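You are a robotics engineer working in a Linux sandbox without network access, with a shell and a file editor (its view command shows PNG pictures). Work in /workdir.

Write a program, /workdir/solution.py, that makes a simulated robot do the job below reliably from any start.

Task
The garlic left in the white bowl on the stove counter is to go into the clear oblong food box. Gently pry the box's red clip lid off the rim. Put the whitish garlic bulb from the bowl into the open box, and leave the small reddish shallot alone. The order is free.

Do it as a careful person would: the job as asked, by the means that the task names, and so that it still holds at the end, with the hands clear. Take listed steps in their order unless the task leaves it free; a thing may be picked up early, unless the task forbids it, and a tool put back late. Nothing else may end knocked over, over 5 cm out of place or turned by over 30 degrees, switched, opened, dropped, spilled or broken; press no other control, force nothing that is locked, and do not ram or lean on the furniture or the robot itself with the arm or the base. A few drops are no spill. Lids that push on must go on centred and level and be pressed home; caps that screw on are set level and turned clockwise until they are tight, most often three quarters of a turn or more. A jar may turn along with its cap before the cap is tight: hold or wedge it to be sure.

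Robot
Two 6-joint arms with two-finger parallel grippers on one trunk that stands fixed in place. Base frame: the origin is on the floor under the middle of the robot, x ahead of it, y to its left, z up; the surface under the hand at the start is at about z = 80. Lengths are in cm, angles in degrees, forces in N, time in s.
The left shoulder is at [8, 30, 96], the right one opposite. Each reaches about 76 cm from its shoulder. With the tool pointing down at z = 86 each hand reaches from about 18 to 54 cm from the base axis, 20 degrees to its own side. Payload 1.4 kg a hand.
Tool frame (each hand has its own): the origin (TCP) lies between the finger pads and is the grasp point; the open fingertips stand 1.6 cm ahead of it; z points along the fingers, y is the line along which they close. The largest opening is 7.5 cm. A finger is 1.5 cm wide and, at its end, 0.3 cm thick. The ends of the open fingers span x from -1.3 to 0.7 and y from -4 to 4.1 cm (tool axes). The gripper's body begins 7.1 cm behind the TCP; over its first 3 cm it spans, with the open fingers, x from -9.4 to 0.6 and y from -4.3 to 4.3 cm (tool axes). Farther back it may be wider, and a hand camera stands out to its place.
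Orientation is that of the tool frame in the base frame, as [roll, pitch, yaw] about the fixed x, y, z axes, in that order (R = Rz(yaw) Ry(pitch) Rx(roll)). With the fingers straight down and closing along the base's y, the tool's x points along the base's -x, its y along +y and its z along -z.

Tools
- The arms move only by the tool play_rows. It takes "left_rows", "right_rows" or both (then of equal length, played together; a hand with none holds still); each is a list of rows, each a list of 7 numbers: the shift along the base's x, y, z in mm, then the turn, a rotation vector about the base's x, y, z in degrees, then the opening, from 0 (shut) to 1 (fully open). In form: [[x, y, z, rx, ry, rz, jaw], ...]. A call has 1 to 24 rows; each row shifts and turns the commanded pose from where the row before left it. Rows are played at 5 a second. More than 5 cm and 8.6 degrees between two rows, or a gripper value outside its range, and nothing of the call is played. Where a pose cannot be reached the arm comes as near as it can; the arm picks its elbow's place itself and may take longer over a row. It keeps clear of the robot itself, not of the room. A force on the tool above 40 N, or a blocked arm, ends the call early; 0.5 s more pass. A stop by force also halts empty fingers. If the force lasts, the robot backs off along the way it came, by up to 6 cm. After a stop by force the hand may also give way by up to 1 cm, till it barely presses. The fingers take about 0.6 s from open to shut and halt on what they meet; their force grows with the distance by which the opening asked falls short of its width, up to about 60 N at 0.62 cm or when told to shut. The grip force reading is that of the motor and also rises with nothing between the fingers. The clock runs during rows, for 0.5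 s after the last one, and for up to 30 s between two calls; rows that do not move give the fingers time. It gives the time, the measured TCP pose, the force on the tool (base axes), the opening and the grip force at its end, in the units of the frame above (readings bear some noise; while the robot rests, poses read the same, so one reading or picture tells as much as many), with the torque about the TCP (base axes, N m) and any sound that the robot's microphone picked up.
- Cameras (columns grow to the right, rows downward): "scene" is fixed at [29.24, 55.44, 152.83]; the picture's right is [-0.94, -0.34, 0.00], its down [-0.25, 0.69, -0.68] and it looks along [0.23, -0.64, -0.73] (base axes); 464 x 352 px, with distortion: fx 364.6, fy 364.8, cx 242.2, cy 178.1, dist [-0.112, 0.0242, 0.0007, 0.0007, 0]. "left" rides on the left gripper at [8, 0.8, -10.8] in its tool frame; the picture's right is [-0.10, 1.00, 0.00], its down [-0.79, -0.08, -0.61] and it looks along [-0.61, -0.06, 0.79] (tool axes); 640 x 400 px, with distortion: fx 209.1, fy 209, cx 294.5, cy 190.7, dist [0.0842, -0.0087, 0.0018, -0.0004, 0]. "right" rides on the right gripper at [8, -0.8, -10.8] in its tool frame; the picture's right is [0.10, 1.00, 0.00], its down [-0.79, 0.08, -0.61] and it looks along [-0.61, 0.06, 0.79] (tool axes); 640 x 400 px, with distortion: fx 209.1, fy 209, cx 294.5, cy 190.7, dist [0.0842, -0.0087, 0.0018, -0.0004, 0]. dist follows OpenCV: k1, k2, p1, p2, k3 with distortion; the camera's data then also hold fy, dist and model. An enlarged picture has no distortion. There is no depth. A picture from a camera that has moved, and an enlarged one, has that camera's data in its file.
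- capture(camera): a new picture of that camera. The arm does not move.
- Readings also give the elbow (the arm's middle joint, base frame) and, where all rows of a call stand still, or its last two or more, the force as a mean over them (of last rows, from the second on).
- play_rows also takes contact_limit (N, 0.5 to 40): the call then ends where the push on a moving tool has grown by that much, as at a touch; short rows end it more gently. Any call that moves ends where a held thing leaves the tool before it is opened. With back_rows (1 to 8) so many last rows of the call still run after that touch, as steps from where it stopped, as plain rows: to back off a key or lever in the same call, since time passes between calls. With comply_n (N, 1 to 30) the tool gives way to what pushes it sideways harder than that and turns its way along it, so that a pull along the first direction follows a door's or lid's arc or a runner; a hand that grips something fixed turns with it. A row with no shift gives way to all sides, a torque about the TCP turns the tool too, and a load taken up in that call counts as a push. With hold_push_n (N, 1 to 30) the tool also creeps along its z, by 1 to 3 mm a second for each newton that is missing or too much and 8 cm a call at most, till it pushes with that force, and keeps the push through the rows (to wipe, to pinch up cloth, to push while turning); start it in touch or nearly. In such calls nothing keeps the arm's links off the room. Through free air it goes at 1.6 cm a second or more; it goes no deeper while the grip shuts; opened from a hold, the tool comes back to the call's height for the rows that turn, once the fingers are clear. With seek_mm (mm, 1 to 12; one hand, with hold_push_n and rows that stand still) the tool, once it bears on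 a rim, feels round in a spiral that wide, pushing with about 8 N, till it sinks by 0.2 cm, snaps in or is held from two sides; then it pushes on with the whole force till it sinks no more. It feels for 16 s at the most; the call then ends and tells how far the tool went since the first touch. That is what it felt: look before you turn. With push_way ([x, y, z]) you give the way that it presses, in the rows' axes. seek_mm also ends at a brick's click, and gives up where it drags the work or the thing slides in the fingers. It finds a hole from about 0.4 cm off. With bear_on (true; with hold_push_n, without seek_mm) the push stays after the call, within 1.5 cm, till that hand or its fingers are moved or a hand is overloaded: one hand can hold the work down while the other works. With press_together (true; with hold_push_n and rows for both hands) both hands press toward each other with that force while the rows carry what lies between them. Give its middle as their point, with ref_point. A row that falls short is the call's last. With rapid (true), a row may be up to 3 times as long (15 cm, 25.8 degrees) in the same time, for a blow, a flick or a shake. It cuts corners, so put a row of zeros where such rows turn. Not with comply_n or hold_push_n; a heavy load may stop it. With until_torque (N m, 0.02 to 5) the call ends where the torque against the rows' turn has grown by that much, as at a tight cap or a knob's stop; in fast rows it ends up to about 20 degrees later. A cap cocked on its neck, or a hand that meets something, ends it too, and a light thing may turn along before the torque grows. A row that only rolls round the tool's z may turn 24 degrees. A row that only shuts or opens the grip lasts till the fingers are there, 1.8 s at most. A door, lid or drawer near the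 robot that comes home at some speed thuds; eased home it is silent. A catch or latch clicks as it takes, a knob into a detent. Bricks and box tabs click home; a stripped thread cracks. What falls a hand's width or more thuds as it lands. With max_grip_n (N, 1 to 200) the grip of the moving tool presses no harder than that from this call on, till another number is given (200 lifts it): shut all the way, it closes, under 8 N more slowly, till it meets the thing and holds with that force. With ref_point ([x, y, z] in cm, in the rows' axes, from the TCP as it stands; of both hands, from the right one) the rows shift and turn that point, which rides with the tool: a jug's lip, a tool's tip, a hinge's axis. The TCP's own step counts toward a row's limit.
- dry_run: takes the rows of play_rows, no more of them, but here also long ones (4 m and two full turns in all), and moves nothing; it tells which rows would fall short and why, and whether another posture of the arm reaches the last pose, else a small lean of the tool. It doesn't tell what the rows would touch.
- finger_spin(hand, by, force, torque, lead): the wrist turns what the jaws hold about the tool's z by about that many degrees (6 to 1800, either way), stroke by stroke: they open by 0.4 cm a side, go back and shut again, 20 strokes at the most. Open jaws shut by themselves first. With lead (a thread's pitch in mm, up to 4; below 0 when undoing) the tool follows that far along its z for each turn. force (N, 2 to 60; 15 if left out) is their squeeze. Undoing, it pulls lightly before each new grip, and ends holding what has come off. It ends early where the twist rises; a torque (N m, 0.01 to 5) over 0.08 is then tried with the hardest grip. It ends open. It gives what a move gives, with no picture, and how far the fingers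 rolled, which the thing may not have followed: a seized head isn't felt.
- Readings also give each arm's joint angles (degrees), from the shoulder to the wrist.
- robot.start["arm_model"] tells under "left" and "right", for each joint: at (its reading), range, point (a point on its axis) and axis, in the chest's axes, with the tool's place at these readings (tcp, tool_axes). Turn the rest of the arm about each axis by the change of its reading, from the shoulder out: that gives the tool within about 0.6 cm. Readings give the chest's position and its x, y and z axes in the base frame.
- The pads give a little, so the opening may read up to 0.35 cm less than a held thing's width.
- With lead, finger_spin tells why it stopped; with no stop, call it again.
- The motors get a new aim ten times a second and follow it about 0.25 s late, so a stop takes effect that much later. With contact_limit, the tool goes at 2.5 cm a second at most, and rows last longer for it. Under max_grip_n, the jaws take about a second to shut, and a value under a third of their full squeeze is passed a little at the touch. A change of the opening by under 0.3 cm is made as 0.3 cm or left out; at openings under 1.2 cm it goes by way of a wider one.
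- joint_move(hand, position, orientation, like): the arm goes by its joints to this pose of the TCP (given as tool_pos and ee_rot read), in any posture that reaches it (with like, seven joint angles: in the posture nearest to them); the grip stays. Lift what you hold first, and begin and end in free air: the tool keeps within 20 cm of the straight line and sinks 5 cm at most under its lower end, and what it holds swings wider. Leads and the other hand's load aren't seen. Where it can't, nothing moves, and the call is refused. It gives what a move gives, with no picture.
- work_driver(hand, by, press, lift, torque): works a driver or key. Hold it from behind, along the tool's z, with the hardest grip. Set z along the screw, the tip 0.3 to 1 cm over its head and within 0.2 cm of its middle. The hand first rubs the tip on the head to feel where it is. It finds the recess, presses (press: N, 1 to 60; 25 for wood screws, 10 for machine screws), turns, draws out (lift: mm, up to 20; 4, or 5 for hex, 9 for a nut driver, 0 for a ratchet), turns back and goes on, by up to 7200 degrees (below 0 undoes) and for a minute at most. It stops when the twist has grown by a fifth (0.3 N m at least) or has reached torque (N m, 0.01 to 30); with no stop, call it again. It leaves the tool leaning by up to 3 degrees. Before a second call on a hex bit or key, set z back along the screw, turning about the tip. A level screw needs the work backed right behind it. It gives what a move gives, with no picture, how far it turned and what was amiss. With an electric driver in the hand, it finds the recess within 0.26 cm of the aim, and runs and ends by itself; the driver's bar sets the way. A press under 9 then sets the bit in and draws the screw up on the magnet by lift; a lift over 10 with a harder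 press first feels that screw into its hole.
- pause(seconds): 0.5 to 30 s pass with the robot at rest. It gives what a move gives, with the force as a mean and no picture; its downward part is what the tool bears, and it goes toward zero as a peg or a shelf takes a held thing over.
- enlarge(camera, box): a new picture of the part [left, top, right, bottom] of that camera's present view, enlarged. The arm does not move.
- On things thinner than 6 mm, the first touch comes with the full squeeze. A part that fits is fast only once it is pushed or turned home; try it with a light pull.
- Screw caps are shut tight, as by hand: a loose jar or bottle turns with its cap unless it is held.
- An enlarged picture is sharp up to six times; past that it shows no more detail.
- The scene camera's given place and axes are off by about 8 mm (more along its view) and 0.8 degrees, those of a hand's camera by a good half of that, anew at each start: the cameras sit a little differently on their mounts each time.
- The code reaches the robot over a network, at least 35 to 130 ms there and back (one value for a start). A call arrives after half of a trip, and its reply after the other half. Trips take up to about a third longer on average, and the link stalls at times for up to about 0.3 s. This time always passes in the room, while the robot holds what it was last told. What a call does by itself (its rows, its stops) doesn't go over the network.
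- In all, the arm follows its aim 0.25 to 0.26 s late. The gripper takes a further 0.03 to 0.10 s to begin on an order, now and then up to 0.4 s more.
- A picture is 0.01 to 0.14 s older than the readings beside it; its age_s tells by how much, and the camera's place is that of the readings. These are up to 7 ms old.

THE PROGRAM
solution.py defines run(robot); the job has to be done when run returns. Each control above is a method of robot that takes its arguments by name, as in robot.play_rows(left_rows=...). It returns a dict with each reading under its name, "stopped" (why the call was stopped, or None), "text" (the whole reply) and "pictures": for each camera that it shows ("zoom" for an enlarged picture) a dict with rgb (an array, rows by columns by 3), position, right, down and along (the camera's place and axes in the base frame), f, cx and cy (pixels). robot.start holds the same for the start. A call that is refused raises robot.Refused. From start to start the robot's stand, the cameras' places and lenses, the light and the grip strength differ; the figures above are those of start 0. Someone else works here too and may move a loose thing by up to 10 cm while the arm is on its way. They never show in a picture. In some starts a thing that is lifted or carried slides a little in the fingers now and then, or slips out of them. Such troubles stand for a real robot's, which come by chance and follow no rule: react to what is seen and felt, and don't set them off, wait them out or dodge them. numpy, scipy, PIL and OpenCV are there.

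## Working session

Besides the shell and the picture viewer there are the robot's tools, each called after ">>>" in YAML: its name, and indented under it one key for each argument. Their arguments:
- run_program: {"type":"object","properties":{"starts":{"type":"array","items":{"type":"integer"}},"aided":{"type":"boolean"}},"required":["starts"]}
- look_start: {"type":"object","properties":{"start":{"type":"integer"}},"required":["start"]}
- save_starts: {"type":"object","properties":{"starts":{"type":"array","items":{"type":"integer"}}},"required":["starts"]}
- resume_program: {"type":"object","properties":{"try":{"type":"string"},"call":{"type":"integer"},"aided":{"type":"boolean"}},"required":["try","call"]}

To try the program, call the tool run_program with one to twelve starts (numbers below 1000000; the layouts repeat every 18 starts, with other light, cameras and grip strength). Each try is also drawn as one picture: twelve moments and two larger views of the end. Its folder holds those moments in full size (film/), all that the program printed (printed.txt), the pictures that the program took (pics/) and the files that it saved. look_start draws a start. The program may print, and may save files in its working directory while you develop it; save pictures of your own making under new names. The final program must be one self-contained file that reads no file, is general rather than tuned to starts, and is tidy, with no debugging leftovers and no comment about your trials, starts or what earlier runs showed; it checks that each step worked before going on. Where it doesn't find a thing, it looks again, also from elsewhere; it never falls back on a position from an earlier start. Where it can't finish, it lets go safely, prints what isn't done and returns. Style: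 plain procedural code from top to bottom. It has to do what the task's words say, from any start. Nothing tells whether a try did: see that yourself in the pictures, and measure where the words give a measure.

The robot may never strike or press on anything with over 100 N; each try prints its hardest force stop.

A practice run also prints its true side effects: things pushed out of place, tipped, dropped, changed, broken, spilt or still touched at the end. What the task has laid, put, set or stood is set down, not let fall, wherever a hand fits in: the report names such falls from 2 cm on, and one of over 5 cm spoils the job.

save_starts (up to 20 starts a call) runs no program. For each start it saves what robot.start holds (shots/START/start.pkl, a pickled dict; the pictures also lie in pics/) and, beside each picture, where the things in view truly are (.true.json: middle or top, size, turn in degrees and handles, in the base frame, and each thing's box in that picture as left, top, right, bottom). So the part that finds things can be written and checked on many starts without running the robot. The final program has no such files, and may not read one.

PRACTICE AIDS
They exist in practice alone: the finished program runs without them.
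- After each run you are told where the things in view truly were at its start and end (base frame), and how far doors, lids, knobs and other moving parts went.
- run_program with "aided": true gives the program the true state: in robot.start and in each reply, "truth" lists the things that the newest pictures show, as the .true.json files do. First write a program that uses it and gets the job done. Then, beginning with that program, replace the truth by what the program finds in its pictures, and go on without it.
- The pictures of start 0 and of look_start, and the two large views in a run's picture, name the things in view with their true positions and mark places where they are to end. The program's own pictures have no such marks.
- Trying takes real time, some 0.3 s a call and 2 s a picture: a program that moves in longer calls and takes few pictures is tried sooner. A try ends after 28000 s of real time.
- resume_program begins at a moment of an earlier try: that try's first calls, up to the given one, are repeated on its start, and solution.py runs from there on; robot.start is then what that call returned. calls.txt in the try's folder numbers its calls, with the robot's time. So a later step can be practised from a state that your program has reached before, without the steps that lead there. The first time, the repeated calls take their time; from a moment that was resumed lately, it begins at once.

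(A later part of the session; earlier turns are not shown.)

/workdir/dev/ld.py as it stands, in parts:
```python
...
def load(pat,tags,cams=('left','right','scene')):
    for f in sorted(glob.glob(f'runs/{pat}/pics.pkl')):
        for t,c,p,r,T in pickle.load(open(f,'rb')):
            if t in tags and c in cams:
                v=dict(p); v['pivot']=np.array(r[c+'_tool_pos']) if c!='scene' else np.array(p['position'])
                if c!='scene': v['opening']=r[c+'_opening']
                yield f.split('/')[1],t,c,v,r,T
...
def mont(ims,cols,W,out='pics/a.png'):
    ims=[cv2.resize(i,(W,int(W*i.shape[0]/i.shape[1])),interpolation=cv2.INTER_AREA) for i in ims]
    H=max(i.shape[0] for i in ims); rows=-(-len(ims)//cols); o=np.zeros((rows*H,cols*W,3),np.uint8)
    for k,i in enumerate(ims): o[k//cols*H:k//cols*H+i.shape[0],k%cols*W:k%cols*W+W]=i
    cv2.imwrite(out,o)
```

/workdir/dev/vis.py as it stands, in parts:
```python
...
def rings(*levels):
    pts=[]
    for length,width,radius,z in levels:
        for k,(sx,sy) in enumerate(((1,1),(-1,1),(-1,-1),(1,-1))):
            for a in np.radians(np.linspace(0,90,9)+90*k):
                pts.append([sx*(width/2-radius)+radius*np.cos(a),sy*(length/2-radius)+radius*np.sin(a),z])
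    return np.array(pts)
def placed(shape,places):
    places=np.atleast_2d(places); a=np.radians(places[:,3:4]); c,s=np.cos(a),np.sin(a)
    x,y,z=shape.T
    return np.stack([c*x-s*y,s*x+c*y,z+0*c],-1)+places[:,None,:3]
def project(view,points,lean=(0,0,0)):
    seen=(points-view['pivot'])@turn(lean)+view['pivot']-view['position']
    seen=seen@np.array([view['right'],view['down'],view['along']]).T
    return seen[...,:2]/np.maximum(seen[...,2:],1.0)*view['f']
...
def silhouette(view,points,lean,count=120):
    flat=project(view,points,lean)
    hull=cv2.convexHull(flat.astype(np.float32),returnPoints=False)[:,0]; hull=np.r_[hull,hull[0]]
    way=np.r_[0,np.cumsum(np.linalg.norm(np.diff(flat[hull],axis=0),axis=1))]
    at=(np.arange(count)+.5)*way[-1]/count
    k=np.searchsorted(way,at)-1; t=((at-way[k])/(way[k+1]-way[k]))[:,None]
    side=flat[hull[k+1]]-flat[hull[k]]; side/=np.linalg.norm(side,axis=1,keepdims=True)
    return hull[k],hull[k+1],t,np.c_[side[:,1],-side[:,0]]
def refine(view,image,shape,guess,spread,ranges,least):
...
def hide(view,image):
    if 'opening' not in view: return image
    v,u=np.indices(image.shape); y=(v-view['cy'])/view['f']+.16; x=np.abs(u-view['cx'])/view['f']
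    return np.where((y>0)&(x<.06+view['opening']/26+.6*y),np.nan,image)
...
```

View /workdir/pics/a.png

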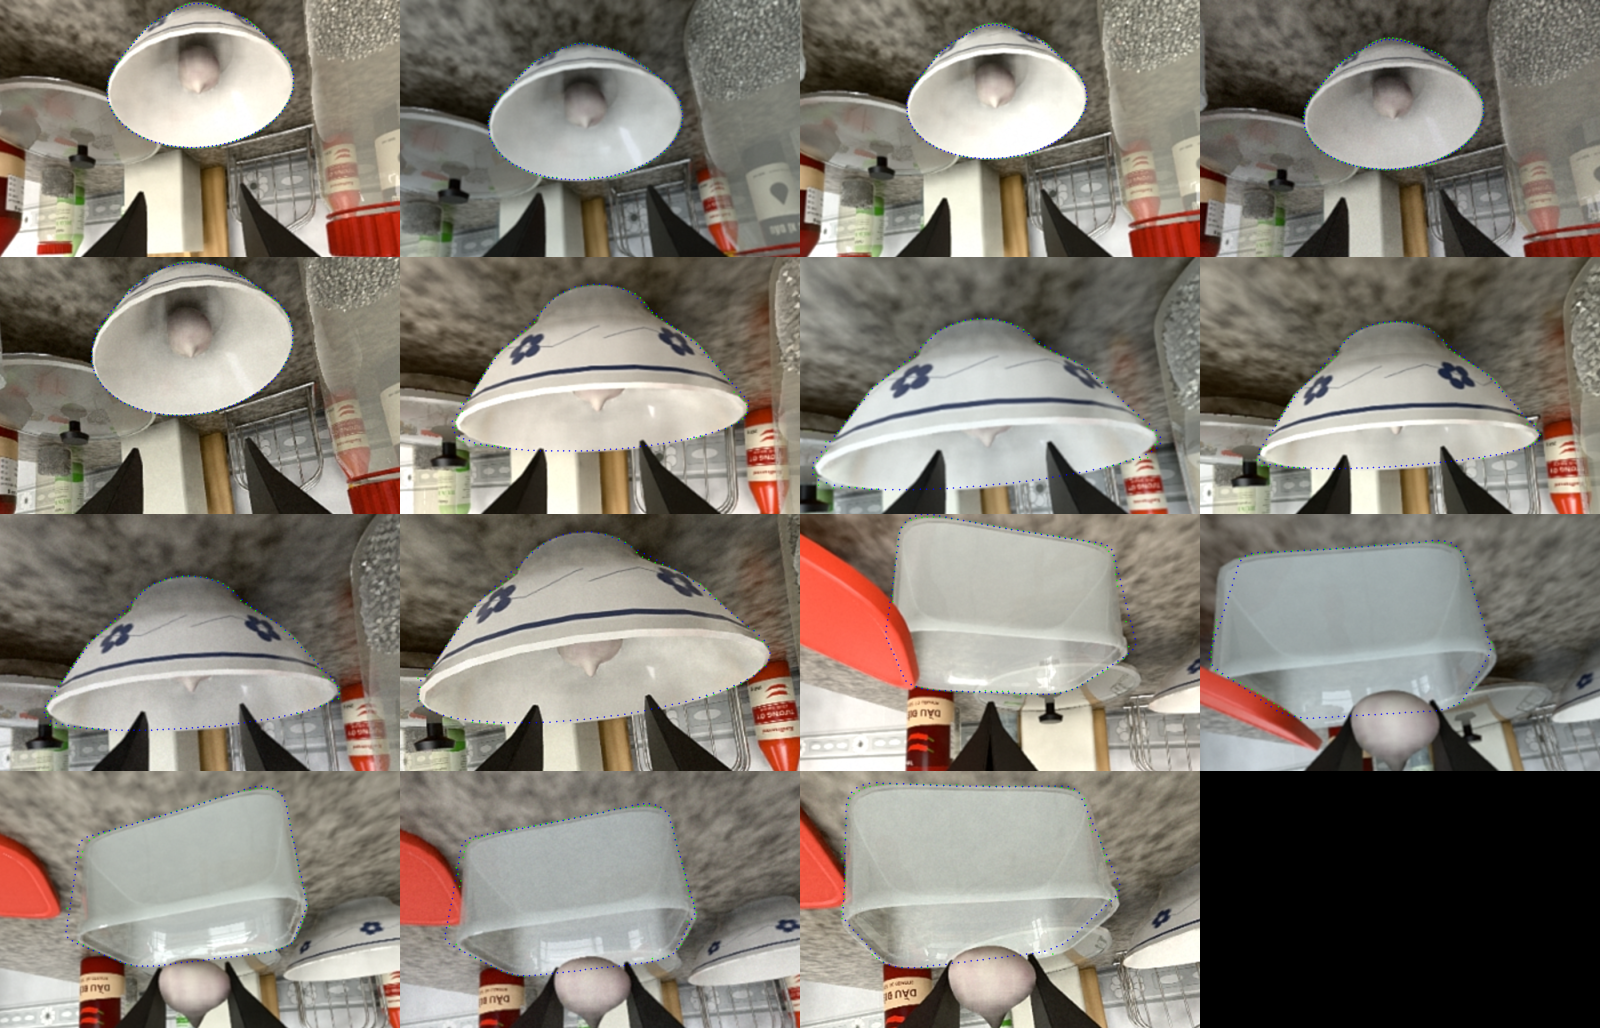

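```bash
cd /workdir; cat > /tmp/b.py <<'E'
import sys; sys.path.insert(0,'dev')
from ld import *
from vis import *
def calib(name,mk,x0,sx,feat,sets,least,zc):
  V=[]
  for tags,cams in sets:
   for run,t,c,v,r,T in load('0[12][09]*',tags,cams):
    L=T[name]
    if L['tilt']>3 or (name=='food box' and T['food box lid']['centre'][2]>82): continue
    g=np.array([*L['centre'][:2],L['centre'][2]-zc,L['yaw']+90,0,0,0])
    sp=np.array([.9,.9,.7,.4,2,2,1.5] if c!='scene' else [.5,.5,.7,.4,.5,.5,.5])
    V.append([v,hide(v,feat(v)),g,sp,g.copy()])
  x=np.array(x0,float)
  for it in range(4):
    E=[]
    for w in V:
        v,im,g,sp,s=w
        s,f,vi=refine(v,im,mk(x),g,sp,(20,12,8,5,3,3),least); w[4]=s
        if f<.45: continue
        a,b,t,out=silhouette(v,placed(mk(x),s[:4])[0],s[4:]); 
        edge=v['dbg'][0]; con=v['dbg'][1]; k=np.argmin(((edge[:,None]-con[None])**2).sum(2),1)
        E.append((v,g,sp,s,a[k],b[k],t[k],out[k],edge,f))
    def res(p):
        sh=mk(p[:len(x)]); R=[(p[:len(x)]-x0)/sx]
        for i,(v,g,sp,s,a,b,t,out,edge,f) in enumerate(E):
            s=p[len(x)+7*i:][:7]; fl=project(v,placed(sh,s[:4])[0],s[4:]); e=((fl[a]*(1-t)+fl[b]*t-edge)*out).sum(1)/.7
            R+= [np.sign(e)*np.sqrt(np.log1p(e*e))*.7,(s-g)/sp]
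        return np.concatenate(R)
    x=least_squares(res,np.r_[x,np.concatenate([e[3] for e in E])],max_nfev=6).x[:len(x)]
    print(name,len(E),len(V),x,np.mean([e[-1] for e in E]))
calib('food box lid',lambda x:rings((x[0],x[1],x[2],x[3]),(x[0],x[1],x[2],6.9),(x[0]-.3,x[1]-.3,x[2]-.15,7.1)),[16.9,11.6,2.8,6.2],[.5,.5,.5,.3],redness,[(('high','over'),('left','right')),(('zoom',),('scene',))],.2,6.6)
calib('food box',lambda x:rings((x[0],x[1],x[2],6.7),(x[3],x[4],x[5],.1)),[15.4,10.5,2.4,14.4,9.5,2.1],[.5]*6,paleness,[(('prebox','far','after'),('left',))],.15,3.4)
E
time python /tmp/b.py
```

```text
food box lid 31 36 [16.39 11.35  2.97  6.19] 0.9879529650205091
food box lid 32 36 [16.33 11.34  3.01  6.17] 0.9762150603281804
food box lid 32 36 [16.34 11.34  3.04  6.16] 0.9762347063328807
food box lid 32 36 [16.34 11.34  3.06  6.16] 0.976553583883901
food box 11 11 [15.58 10.47  2.75 14.59  9.89  2.6 ] 0.8769540105061752
food box 11 11 [15.58 10.44  2.75 14.6   9.97  2.73] 0.9499472605653644
food box 11 11 [15.55 10.4   2.76 14.57  9.97  2.76] 0.9446606186852868
food box 11 11 [15.55 10.4   2.76 14.6  10.01  2.78] 0.9516812901463851
real	0m28.472s
user	0m33.427s
sys	0m0.384s
```

```bash
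cd /workdir; cat > /tmp/a.py <<'E'
import sys; sys.path.insert(0,'dev')
from ld import *
from vis import *
ims=[]
for run,t,c,v,r,T in load('020*',('above','after'),('left',)):
    r_,g,b=np.moveaxis(np.log(cv2.GaussianBlur(v['rgb'].astype(float),(0,0),1.2)+12),-1,0)
    m=r_+b-2*g; m-=np.median(m[:150]); w=r_-g; w-=np.median(w[:150])
    G=np.array(T['garlic bulb']['centre'])
    f=np.clip(m/.16,0,1)
    ims+=[v['rgb'][:200,150:450,::-1],cv2.cvtColor((f[:200,150:450]*255).astype(np.uint8),cv2.COLOR_GRAY2BGR)]
    k=np.unravel_index(np.argmax(cv2.GaussianBlur(np.clip(m,0,.2)*(w<.25),(0,0),5)[:160,230:370]),(160,140)); print(run,t,m[k[0],k[1]+230].round(3),w[k[0],k[1]+230].round(3),v['rgb'][k[0],k[1]+230])
mont(ims,8,200)
M,L=pickle.load(open('runs/020_start1/log.pkl','rb'))
for r,c in L:
    if r['stopped'] and r['stopped']!='reach': print(r['time'],r['stopped'],r.get('heard'),r['left_tool_pos'])
E
python /tmp/a.py
```

```text
020_start1 above 0.104 0.061 [158 141 131]
020_start1 after 0.077 0.021 [170 156 148]
020_start3 above 0.096 0.043 [124 117 115]
020_start3 after 0.108 0.057 [143 132 131]
020_start4 above 0.104 0.06 [163 149 142]
020_start4 after 0.065 0.02 [212 198 186]
020_start7 above 0.106 0.063 [103  94  91]
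020_start7 after 0.057 0.017 [169 157 151]
020_start8 above 0.096 0.058 [133 122 114]
020_start8 after 0.105 0.087 [152 134 124]
37.1 stopped in row 8 (right hand): the held thing left the tool; the commanded pose is now the measured one None [41.77, 3.24, 94.85]
57.2 stopped in row 7 (left hand): the held thing left the tool; the commanded pose is now the measured one None [61.79, 7.28, 89.78]
```

View /workdir/pics/a.png

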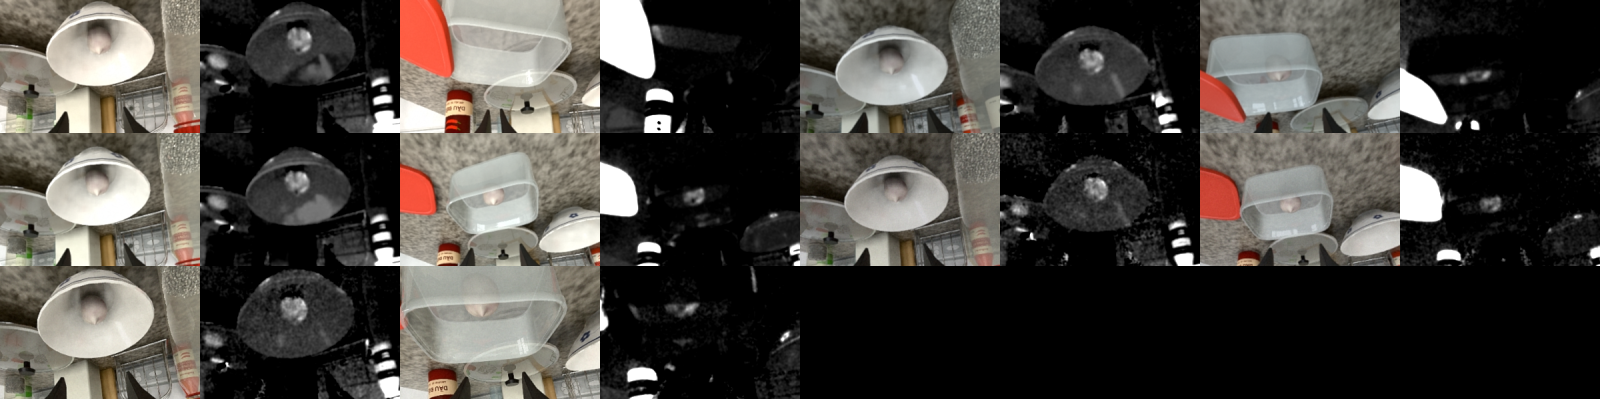

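```bash
cd /workdir; ls; ls runs; cat dev/lib.py; cat dev/mk.sh
```

```text
dev
pics
runs
shots
solution.py
start0
002_start17
002_start6
003_start2
004_start2
005_start2
006_start2
007_start2
008_start17
009_start2
010_start2
011_start2
012_start2
013_start2
014_start2
015_start2
016_start2
017_start2
018_start2
019_start0
019_start1
019_start2
020_start1
020_start3
020_start4
020_start5
020_start7
020_start8
import numpy as np, cv2, pickle
from scipy.spatial.transform import Rotation as Rot
np.set_printoptions(precision=2,suppress=True,linewidth=160)
def unit(v):
    v=np.array(v,float); return v/np.linalg.norm(v)
def frame(z,y):
    z=unit(z); y=np.array(y,float); y=unit(y-z*(y@z)); return np.column_stack([np.cross(y,z),y,z])
def rv(v): return Rot.from_rotvec(np.array(v,float),degrees=True).as_matrix()
def logr(R): return Rot.from_matrix(R).as_rotvec(degrees=True)
def proj(p,X):
    d=np.array(X,float)-p['position']
    z=d@p['along']; x=d@p['right']/z; y=d@p['down']/z
    k=p.get('dist',np.zeros(5)); r=x*x+y*y; s=1+k[0]*r+k[1]*r*r
    return np.stack([p['cx']+p['f']*(x*s+2*k[2]*x*y+k[3]*(r+2*x*x)),p['cy']+p.get('fy',p['f'])*(y*s+k[2]*(r+2*y*y)+2*k[3]*x*y)],-1)
def fk(m,q,pts=False):
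    R=np.eye(3); t=np.zeros(3); P=[]
    for i in range(7):
        a=np.array(m['axis'][i]); c=np.array(m['point'][i])
        P.append(R@c+t+[0,0,96])
        Q=rv(a*(q[i]-m['at'][i]))
        t=R@(c-Q@c)+t; R=R@Q
    o=(R@np.array(m['tcp'])+t+[0,0,96],R@np.array(m['tool_axes']).T)
    return o+(np.array(P),) if pts else o
def ik(m,p,R,q0=None):
    from scipy.optimize import least_squares
    idx=[0,1,3,4,5,6]; rg=np.array(m['range'])[idx]
    q0=np.array(m['at'] if q0 is None else q0,float)
    def full(x):
        q=np.zeros(7); q[idx]=x; return q
    def f(x):
        a,B=fk(m,full(x)); return np.r_[a-p,logr(B@R.T)*0.3]
    s=least_squares(f,np.clip(q0[idx],rg[:,0]+.1,rg[:,1]-.1),bounds=(rg[:,0],rg[:,1]))
    return full(s.x),np.linalg.norm(s.fun)
def pose(r,h):
    return np.array(r[h+'_tool_pos'],float),Rot.from_euler('xyz',r[h+'_ee_rot'],degrees=True).as_matrix()
class G: pass
def init(robot):
    G.robot=robot; G.r=robot.start; G.cmd={h:list(pose(robot.start,h)) for h in('left','right')}
    G.jaw={h:min(1,robot.start[h+'_opening']/7.5) for h in G.cmd}
    G.T={}; G.log=[]; G.M=robot.start.get('arm_model'); upd(robot.start)
def upd(r):
    for t in r.get('truth',[]) or []: G.T[t['name']]=t
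def show(tag,hs=('left','right')):
    r=G.r
    for h in hs:
        p,R=pose(r,h)
        print(f"{tag} t={r['time']:.1f} {h[0]} p={p} e={p-G.cmd[h][0]} er={logr(R@G.cmd[h][1].T).round(1)} F={r[h+'_wrist_force']} T={r[h+'_torque']} o={r[h+'_opening']} g={r[h+'_finger_force']}", (r['stopped'] or '')[:50])
    for k in r:
        if 'sound' in k or 'heard' in k: print('   ',k,r[k])
def tr(*names):
    for n in names or ('food box','food box lid'):
        t=G.T[n]; print('     ',n,t['centre'],t['yaw'],t['tilt'],t['foot_top_z'])
def move(goals,step=3.0,turn=7.0,hold=0,**kw):
    n=1; D={}
    for h,(p,R,j) in goals.items():
        p0,R0=G.cmd[h]; p=p0 if p is None else np.array(p,float); R=R0 if R is None else R
        D[h]=(p-p0,logr(R@R0.T),G.jaw[h] if j is None else j)
        n=max(n,int(np.ceil(np.linalg.norm(D[h][0])/step)),int(np.ceil(np.linalg.norm(D[h][1])/turn)))
    rows={h:[[*(d/n*10),*(w/n),j]]*n+[[0]*6+[j]]*hold for h,(d,w,j) in D.items()}
    for i in range(0,n+hold,24):
        r=G.robot.play_rows(**{h+'_rows':[[float(x) for x in y] for y in rows[h][i:i+24]] for h in rows},**kw)
        G.r=r; upd(r); extra(r)
        if 'out of reach' in r['text']: r['stopped']='reach'
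        if r['stopped']: break
    for h,(d,w,j) in D.items():
        G.jaw[h]=j
        if r['stopped']: G.cmd[h]=list(pose(r,h))
        else: G.cmd[h]=[G.cmd[h][0]+d,rv(w)@G.cmd[h][1]]
    G.log.append(({k:v for k,v in r.items() if k!='pictures'},{h:list(G.cmd[h]) for h in G.cmd}))
    pickle.dump((G.robot.start.get('arm_model'),G.log),open('log.pkl','wb'))
    return r
def go(h,p=None,R=None,j=None,**kw): return move({h:(p,R,j)},**kw)
def cap(c):
    r=G.robot.capture(camera=c); upd(r); return r['pictures'][c]
def zoom(c,X,w,p=None):
    p=p or cap(c); u=proj(p,X); H,W=p['rgb'].shape[:2]; hh=w*H/W
    u=np.clip(u,[w,hh],[W-w,H-hh])
    r=G.robot.enlarge(camera=c,box=[int(u[0]-w),int(u[1]-hh),int(u[0]+w),int(u[1]+hh)]); upd(r); return r['pictures']['zoom']
def dirv(az,dip):
    a,d=np.radians([az,dip]); return np.array([np.cos(a)*np.cos(d),np.sin(a)*np.cos(d),-np.sin(d)])
def zs(X,w=50):
    return zoom('scene',X,w,G.robot.start['pictures'].get('scene') or cap('scene'))

def extra(r):
    for l in r['text'].split('\n'):
        k=l.split(':')[0].replace('left_','').replace('right_','')
        if k in('time','tool_pos','ee_rot','wrist_force','torque','opening','finger_force','joint angles','elbow','chest position','chest axes','mean force') or 'joints allow' in k or 'stop' in k: continue
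        print('   >',l)
def hf(az,dip,roll=0):
    a=np.radians(az); return frame(dirv(az,dip),[-np.sin(a),np.cos(a),0])@rv([0,0,roll])
def tipgo(h,tip,R=None,j=None,**kw):
    R=G.cmd[h][1] if R is None else R
    return go(h,np.array(tip)-R[:,2]*1.6,R,j,**kw)
def zt(h,w=75):
    p=G.robot.start['pictures'].get(h); u=(295,175)
    r=G.robot.enlarge(camera=h,box=[int(u[0]-w),int(u[1]-w*.625),int(u[0]+w),int(u[1]+w*.625)]); upd(r); return r['pictures']['zoom']
def bl():
    a,b=G.T['food box'],G.T['food box lid']
    print('      box',a['centre'],a['yaw'],a['tilt'],'lid',b['centre'],b['yaw'],b['tilt'])
IDX=[0,1,3,4,5,6]
def jac(m,q):
    R=np.eye(3); t=np.zeros(3); A=[]; P=[]
    for i in range(7):
        a=np.array(m['axis'][i]); c=np.array(m['point'][i])
        A.append(R@a); P.append(R@c+t)
        Q=rv(a*(q[i]-m['at'][i])); t=R@(c-Q@c)+t; R=R@Q
    p=R@np.array(m['tcp'])+t
    return np.array([np.r_[np.cross(A[i],(p-P[i])/100),A[i]] for i in IDX]).T
KP=np.array([80,80,80,40,10,10.])
def ffw(h,p,R,F,at=1.6,T=(0,0,0)):
    m=G.M[h]; q,e=ik(m,np.array(p,float),R,G.r[h+'_joint angles'])
    F=np.array(F,float); W=np.r_[F,np.cross(R[:,2]*at/100,F)+T]
    qc=q.copy(); qc[IDX]+=np.degrees(jac(m,q).T@W/KP)
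    if e>.1: print('ik miss',h,e)
    return fk(m,qc)
def show2(tag,want):
    r=G.r
    for h,(p0,R0) in want.items():
        p,R=pose(r,h)
        print(f"{tag} {h[0]} d={p-p0} dr={logr(R@R0.T).round(1)} F={r[h+'_wrist_force']} o={r[h+'_opening']} g={r[h+'_finger_force']}", (r['stopped'] or '')[:50])
def settle(h,p,R=None,j=None,**kw):
    p=np.array(p,float); R=G.cmd[h][1] if R is None else R
    go(h,p,R,j,**kw); q,Q=pose(G.r,h)
    if np.linalg.norm(q-p)>.25: go(h,p+(p-q)*.9,rv(logr(R@Q.T)*.7)@R)
G.pics=[]
def shot(c,tag):
    p=cap(c); G.pics.append((tag,c,p,{k:v for k,v in G.r.items() if k not in('pictures','truth')},dict(G.T))); return p
def save():
    pickle.dump(G.pics,open('pics.pkl','wb'))
#!/bin/bash
cat /workdir/dev/lib.py - > /workdir/solution.py
```

```bash
cd /workdir; cat /tmp/body.py; echo ------; cat dev/vis.py; echo -----; cat dev/ld.py; cat dev/v.py
```

```text
import numpy as np, cv2
from scipy.ndimage import map_coordinates
from scipy.optimize import least_squares
from scipy.spatial.transform import Rotation
def turn(v): return Rotation.from_rotvec(np.array(v,float),degrees=True).as_matrix()
def rings(*levels):
    pts=[]
    for length,width,radius,z in levels:
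        for k,(sx,sy) in enumerate(((1,1),(-1,1),(-1,-1),(1,-1))):
            for a in np.radians(np.linspace(0,90,9)+90*k):
                pts.append([sx*(width/2-radius)+radius*np.cos(a),sy*(length/2-radius)+radius*np.sin(a),z])
    return np.array(pts)
def placed(shape,places):
    places=np.atleast_2d(places); a=np.radians(places[:,3:4]); c,s=np.cos(a),np.sin(a)
    x,y,z=shape.T
    return np.stack([c*x-s*y,s*x+c*y,z+0*c],-1)+places[:,None,:3]
def project(view,points,lean=(0,0,0)):
    seen=(points-view['pivot'])@turn(lean)+view['pivot']-view['position']
    seen=seen@np.array([view['right'],view['down'],view['along']]).T
    return seen[...,:2]/np.maximum(seen[...,2:],1.0)*view['f']
def pixels(view,flat):
    x,y=flat[...,0]/view['f'],flat[...,1]/view['f']; k=view.get('dist',np.zeros(5)); r=np.minimum(x*x+y*y,4); s=1+k[0]*r+k[1]*r*r
    return view['cx']+view['f']*(x*s+2*k[2]*x*y+k[3]*(r+2*x*x)),view['cy']+view.get('fy',view['f'])*(y*s+k[2]*(r+2*y*y)+2*k[3]*x*y)
def sample(view,image,flat):
    u,v=pixels(view,flat)
    return map_coordinates(image,[v,u],order=1,cval=np.nan)
def silhouette(view,points,lean,count=120):
    flat=project(view,points,lean)
    hull=cv2.convexHull(flat.astype(np.float32),returnPoints=False)[:,0]; hull=np.r_[hull,hull[0]]
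    way=np.r_[0,np.cumsum(np.linalg.norm(np.diff(flat[hull],axis=0),axis=1))]
    at=(np.arange(count)+.5)*way[-1]/count
    k=np.searchsorted(way,at)-1; t=((at-way[k])/(way[k+1]-way[k]))[:,None]
    side=flat[hull[k+1]]-flat[hull[k]]; side/=np.linalg.norm(side,axis=1,keepdims=True)
    return hull[k],hull[k+1],t,np.c_[side[:,1],-side[:,0]]
def refine(view,image,shape,guess,spread,ranges,least):
    state=np.array(guess,float); guess=state.copy(); spread=np.array(spread,float)
    for reach in ranges:
        a,b,t,out=silhouette(view,placed(shape,state[:4])[0],state[4:])
        def contour(s):
            flat=project(view,placed(shape,s[:4])[0],s[4:]); return flat[a]*(1-t)+flat[b]*t
        now=contour(state); offs=np.arange(-reach-2,reach+2.01,.5)
        prof=sample(view,image,now[:,None]+out[:,None]*offs[:,None])
        drop=(prof[:,:-8]+prof[:,2:-6]-prof[:,6:-2]-prof[:,8:])/2+(prof[:,3:-5]-prof[:,5:-3])/4; offs=offs[4:-4]
        visible=np.isfinite(drop[:,len(offs)//2])
        drop=np.nan_to_num(drop); best=np.argmax(drop*(1-.5*(offs/reach)**2),1)
        good=drop[np.arange(len(best)),best]>least
        if good.sum()<15: return state,0,visible.mean()
        edge=now+out*offs[best,None]; scale=max(.7,reach/4)
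        def residual(s):
            e=((contour(s)-edge)*out).sum(1)[good]/scale
            return np.r_[np.sign(e)*np.sqrt(np.log1p(e*e))*.7,(s-guess)/spread]
        state=least_squares(residual,state,x_scale=spread,max_nfev=15).x
    e=np.abs(((contour(state)-edge)*out).sum(1))
    view['dbg']=(edge[good],contour(state))
    return state,(good&(e<1.5)).sum()/max(visible.sum(),1),visible.mean()
def redness(view):
    r,g,b=np.moveaxis(view['rgb'].astype(float),-1,0)
    return np.clip((r-np.maximum(g,b))/(r+25)*2-.3,0,1)*np.clip(r/120,0,1)
def hide(view,image):
    if 'opening' not in view: return image
    v,u=np.indices(image.shape); y=(v-view['cy'])/view['f']+.16; x=np.abs(u-view['cx'])/view['f']
    return np.where((y>0)&(x<.06+view['opening']/26+.6*y),np.nan,image)
LID=rings((16.9,11.6,2.8,6.2),(16.9,11.6,2.8,6.9),(16.6,11.3,2.65,7.1))
def C(n): return np.array(G.T[n]['centre'])
def look(h,tag,g,spread):
    v=dict(shot(h,tag)); v['pivot']=pose(G.r,h)[0]; v['opening']=G.r[h+'_opening']
    s,f,vi=refine(v,hide(v,redness(v)),LID,g,spread,(30,20,12,8,5,3,3),.25)
    print(tag,h,s-np.r_[C('food box lid')-[0,0,6.6],0,0,0,0],round(f,2)); return s
def run(robot):
    init(robot)
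    try: job(robot)
    finally: save()
def job(robot):
    c=C('food box lid')
    move({'right':([40,-30,95],None,0),'left':([40,28,95],None,0)})
    move({'right':([42,-24,101],hf(20,62,0),0),'left':([42,18,101],hf(-25,62,0),0)})
    shot('scene','over'); shot('left','over'); shot('right','over')
    p=zs(c+[8,8,0],90); G.pics.append(('zoom','scene',p,{},dict(G.T)))
    move({'right':([42,-26,97],hf(45,25,80),.5),'left':([44,14,97],hf(-55,25,-80),0)})
    c=C('food box lid')
    move({'right':(c+[-5,-13,8],hf(65,15,90),.5),'left':(c+[-5,13,8],hf(-70,15,-90),0)})
    s=look('right','high',[*c[:2],80,0,0,0,0],[3,3,1,1,4,4,4])
    R=turn(s[4:]).T@hf(72,3,90); z=hf(72,3,90)[:,2]; tip=s[:3]+[-.3,-7.85,6.65]
    settle('right',tip-z*1.6-[0,3.5,0],R); look('right','near',s,[.3,.3,.5,.3,1,1,1])
    b0=C('food box')
    go('right',G.cmd['right'][0]+(tip-z*1.6+[0,.6,0]-pose(G.r,'right')[0]),step=1); d=pose(G.r,'right')[0]-(tip-z*1.6)
    go('right',j=0,hold=3,max_grip_n=30); print('pinch',G.r['right_opening'],'past',d,'pushed',C('food box')-b0)
    c=C('food box lid')
    s=look('left','high',[*c[:2],80,0,0,0,0],[3,3,1,1,4,4,4])
    E=turn(s[4:]).T; RL=hf(-76,8,-90); tip=s[:3]+[-.3,7.8,5.1]
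    settle('left',tip+[0,2.5,0]-RL[:,2]*1.6,E@RL); s2=look('left','near',s,[.3,.3,.5,.3,1,1,1]); tip[2]+=s2[2]-s[2]
    go('left',G.cmd['left'][0]+tip-RL[:,2]*1.6-pose(G.r,'left')[0],step=1); shot('left','touch')
    w={h:pose(G.r,h) for h in G.cmd}
    def sq(N,j,**kw):
        return move({'left':(*ffw('left',*w['left'],[0,-N,0]),j),'right':(*ffw('right',*w['right'],[0,N,-1]),0)},step=1,turn=2,**kw)
    sq(6,0); print('gap',pose(G.r,'left')[0]-(tip-RL[:,2]*1.6),pose(G.r,'right')[0]-w['right'][0])
    w['left']=(w['left'][0]+[0,-.5,3.7],E@hf(-76,-1,-90))
    sq(8,0); shot('left','tilt'); t=G.T['food box']['tilt']
    for i,N in enumerate((8,8,8,11,14,17,20,23)):
        j=(i+1)*.044
        r=sq(N,j,hold=1)
        if r.get('heard'): break
    print('POP',r.get('heard'),N,r['left_opening'],r['left_wrist_force'],t); shot('left','pop')
    if not r.get('heard'): return
    sq(8,j+.1)
    w['left']=(w['left'][0]+[0,.3,-3.2],E@hf(-76,7,-90))
    sq(5,j+.1); sq(0,j+.1)
    go('left',w['left'][0]+[-.7,4,1]); go('left',c+[-5,13,8],hf(-70,15,-90))
    go('right',w['right'][0]+[0,0,3.5],hf(72,5,90),step=1); shot('left','lidup')
    P=c+[-12,-26,0]
    go('right',c+[-6,-15,4],hf(50,10,90),step=2,turn=5)
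    go('right',[*P[:2],89],hf(40,20,90),step=2,turn=5); bl()
    go('right',[*P[:2],81.8],hf(40,20,90),step=1,max_grip_n=10); bl(); show('lid',['right']); shot('right','lay')
    go('right',j=.25,hold=2,max_grip_n=200); z=G.cmd['right'][1][:,2]
    go('right',G.cmd['right'][0]-z*4,step=1); go('right',G.cmd['right'][0]+[0,0,12]); shot('right','laid'); shot('scene','laid')
    g=C('garlic bulb'); az=np.degrees(np.arctan2(g[1]-30,g[0]-6)); u=dirv(az,0)
    go('left',[48,8,98],hf(az-10,50,0),.8); shot('left','far')
    go('left',g-u*8+[0,0,14],hf(az,48,0)); shot('left','above')
    g=C('garlic bulb'); R=hf(az,41,0); z=R[:,2]
    settle('left',g-u*2+[0,0,5.5],R); shot('left','close')
    go('left',G.cmd['left'][0]+u*2-[0,0,6.6],step=1); show('grasp',['left'])
    go('left',j=0,hold=5,max_grip_n=15); print(G.r['left_opening'],pose(G.r,'left')[0]-g,C('garlic bulb')-g,C('serving bowl')-g)
    zg=pose(G.r,'left')[0][2]
    go('left',G.cmd['left'][0]-u*2+[0,0,9],hf(az,39,0),step=1.5); shot('left','lifted'); print('held',C('garlic bulb')-pose(G.r,'left')[0],G.r['left_opening'])
    b=C('food box'); R=hf(-15,47,0)
    go('left',[b[0]-3.5,b[1]+1,91],R); shot('left','prebox'); b=C('food box')
    settle('left',[b[0]+.9,b[1]-.2,90.5],R); shot('left','overbox')
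    go('left',G.cmd['left'][0]+[0,0,zg-1.3-90.5],hf(-15,49,0),step=1.5); print('put',C('garlic bulb')-C('food box'),G.r['left_opening'])
    go('left',j=G.r['left_opening']/7.5+.15,hold=2,max_grip_n=200)
    go('left',G.cmd['left'][0]+[-1,0,10],hf(-15,46,0),step=1.5); go('left',b+[-8,2,16],hf(-15,58,0)); shot('left','after'); go('left',[40,22,98]); shot('scene','end')
------
import numpy as np, cv2
from scipy.ndimage import map_coordinates
from scipy.optimize import least_squares
from scipy.spatial.transform import Rotation
def turn(v): return Rotation.from_rotvec(np.array(v,float),degrees=True).as_matrix()
def rings(*levels):
    pts=[]
    for length,width,radius,z in levels:
        for k,(sx,sy) in enumerate(((1,1),(-1,1),(-1,-1),(1,-1))):
            for a in np.radians(np.linspace(0,90,9)+90*k):
                pts.append([sx*(width/2-radius)+radius*np.cos(a),sy*(length/2-radius)+radius*np.sin(a),z])
    return np.array(pts)
def placed(shape,places):
    places=np.atleast_2d(places); a=np.radians(places[:,3:4]); c,s=np.cos(a),np.sin(a)
    x,y,z=shape.T
    return np.stack([c*x-s*y,s*x+c*y,z+0*c],-1)+places[:,None,:3]
def project(view,points,lean=(0,0,0)):
    seen=(points-view['pivot'])@turn(lean)+view['pivot']-view['position']
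    seen=seen@np.array([view['right'],view['down'],view['along']]).T
    return seen[...,:2]/np.maximum(seen[...,2:],1.0)*view['f']
def pixels(view,flat):
    x,y=flat[...,0]/view['f'],flat[...,1]/view['f']; k=view.get('dist',np.zeros(5)); r=np.minimum(x*x+y*y,4); s=1+k[0]*r+k[1]*r*r
    return view['cx']+view['f']*(x*s+2*k[2]*x*y+k[3]*(r+2*x*x)),view['cy']+view.get('fy',view['f'])*(y*s+k[2]*(r+2*y*y)+2*k[3]*x*y)
def sample(view,image,flat):
    u,v=pixels(view,flat)
    return map_coordinates(image,[v,u],order=1,cval=np.nan)
def silhouette(view,points,lean,count=120):
    flat=project(view,points,lean)
    hull=cv2.convexHull(flat.astype(np.float32),returnPoints=False)[:,0]; hull=np.r_[hull,hull[0]]
    way=np.r_[0,np.cumsum(np.linalg.norm(np.diff(flat[hull],axis=0),axis=1))]
    at=(np.arange(count)+.5)*way[-1]/count
    k=np.searchsorted(way,at)-1; t=((at-way[k])/(way[k+1]-way[k]))[:,None]
    side=flat[hull[k+1]]-flat[hull[k]]; side/=np.linalg.norm(side,axis=1,keepdims=True)
    return hull[k],hull[k+1],t,np.c_[side[:,1],-side[:,0]]
def refine(view,image,shape,guess,spread,ranges,least):
    state=np.array(guess,float); guess=state.copy(); spread=np.array(spread,float)
    for reach in ranges:
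        a,b,t,out=silhouette(view,placed(shape,state[:4])[0],state[4:])
        def contour(s):
            flat=project(view,placed(shape,s[:4])[0],s[4:]); return flat[a]*(1-t)+flat[b]*t
        now=contour(state); offs=np.arange(-reach-2,reach+2.01,.5)
        prof=sample(view,image,now[:,None]+out[:,None]*offs[:,None])
        drop=(prof[:,:-8]+prof[:,2:-6]-prof[:,6:-2]-prof[:,8:])/2+(prof[:,3:-5]-prof[:,5:-3])/4; offs=offs[4:-4]
        visible=np.isfinite(drop[:,len(offs)//2])
        drop=np.nan_to_num(drop); best=np.argmax(drop*(1-.5*(offs/reach)**2),1)
        good=drop[np.arange(len(best)),best]>least
        if good.sum()<15: return state,0,visible.mean()
        edge=now+out*offs[best,None]; scale=max(.7,reach/4)
        def residual(s):
            e=((contour(s)-edge)*out).sum(1)[good]/scale
            return np.r_[np.sign(e)*np.sqrt(np.log1p(e*e))*.7,(s-guess)/spread]
        state=least_squares(residual,state,x_scale=spread,max_nfev=15).x
    e=np.abs(((contour(state)-edge)*out).sum(1))
    view['dbg']=(edge[good],contour(state))
    return state,(good&(e<1.5)).sum()/max(visible.sum(),1),visible.mean()
def redness(view):
    r,g,b=np.moveaxis(view['rgb'].astype(float),-1,0)
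    return np.clip((r-np.maximum(g,b))/(r+25)*2-.3,0,1)*np.clip(r/120,0,1)
def hide(view,image):
    if 'opening' not in view: return image
    v,u=np.indices(image.shape); y=(v-view['cy'])/view['f']+.16; x=np.abs(u-view['cx'])/view['f']
    return np.where((y>0)&(x<.06+view['opening']/26+.6*y),np.nan,image)
def redness(view):
    r,g,b=np.moveaxis(view['rgb'].astype(float),-1,0)
    return np.clip((r-(g+b)/2)/150,0,1.3)
def paleness(view):
    r,g,b=np.moveaxis(np.log(cv2.GaussianBlur(view['rgb'].astype(float),(0,0),.7)+12),-1,0)
    return np.clip(((g+b)/2-r)*5,-1.5,1.5)+g*.8
-----
import sys,pickle,glob; sys.path.insert(0,'dev')
import numpy as np,cv2
np.set_printoptions(precision=2,suppress=True,linewidth=170)
import vis
def load(pat,tags,cams=('left','right','scene')):
    for f in sorted(glob.glob(f'runs/{pat}/pics.pkl')):
        for t,c,p,r,T in pickle.load(open(f,'rb')):
            if t in tags and c in cams:
                v=dict(p); v['pivot']=np.array(r[c+'_tool_pos']) if c!='scene' else np.array(p['position'])
                if c!='scene': v['opening']=r[c+'_opening']
                yield f.split('/')[1],t,c,v,r,T
def draw(v,txt=''):
    im=cv2.resize(v['rgb'][...,::-1],None,fx=2,fy=2,interpolation=cv2.INTER_CUBIC)
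    for P,col in zip(v.get('dbg',()),((0,255,0),(255,0,0))):
        for u,w in zip(*vis.pixels(v,P)):
            if abs(u)<2000 and abs(w)<2000: cv2.circle(im,(int(2*u+1),int(2*w+1)),1,col,-1)
    cv2.putText(im,txt,(5,20),0,.7,(0,255,255),2); return im
def mont(ims,cols,W,out='pics/a.png'):
    ims=[cv2.resize(i,(W,int(W*i.shape[0]/i.shape[1])),interpolation=cv2.INTER_AREA) for i in ims]
    H=max(i.shape[0] for i in ims); rows=-(-len(ims)//cols); o=np.zeros((rows*H,cols*W,3),np.uint8)
    for k,i in enumerate(ims): o[k//cols*H:k//cols*H+i.shape[0],k%cols*W:k%cols*W+W]=i
    cv2.imwrite(out,o)
import sys,pickle,cv2,numpy as np
# v.py cols scale run:tag:cam[:l,t,r,b] ...
cols=int(sys.argv[1]); W=int(sys.argv[2]); ims=[]
for a in sys.argv[3:]:
    a=a.split(':'); P=pickle.load(open(f'runs/{a[0]}/pics.pkl','rb'))
    for t,c,p,r,T in P:
        if t in a[1].split(',') and c==a[2]:
            im=p['rgb'][...,::-1].copy()
            if len(a)>3: l,tt,rr,b=map(int,a[3].split(',')); im=im[tt:b,l:rr]
            im=cv2.resize(im,(W,int(W*im.shape[0]/im.shape[1])),interpolation=cv2.INTER_CUBIC)
            cv2.putText(im,f'{a[0]} {t} {c}',(3,14),0,.45,(0,255,255),1); ims.append(im)
H=max(i.shape[0] for i in ims); rows=-(-len(ims)//cols); o=np.zeros((rows*H,cols*W,3),np.uint8)
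for k,i in enumerate(ims): o[k//cols*H:k//cols*H+i.shape[0],k%cols*W:k%cols*W+W]=i
cv2.imwrite('pics/a.png',o)
```

```bash
cd /workdir; python dev/v.py 3 560 020_start3:over:right 020_start3:over:left 020_start3:over:scene 020_start3:high:right 020_start3:high:left 020_start3:near:right 020_start3:near:left 020_start3:tilt,pop,lidup:left 020_start3:laid:right 020_start3:laid:scene
```

```text
(no output)
```

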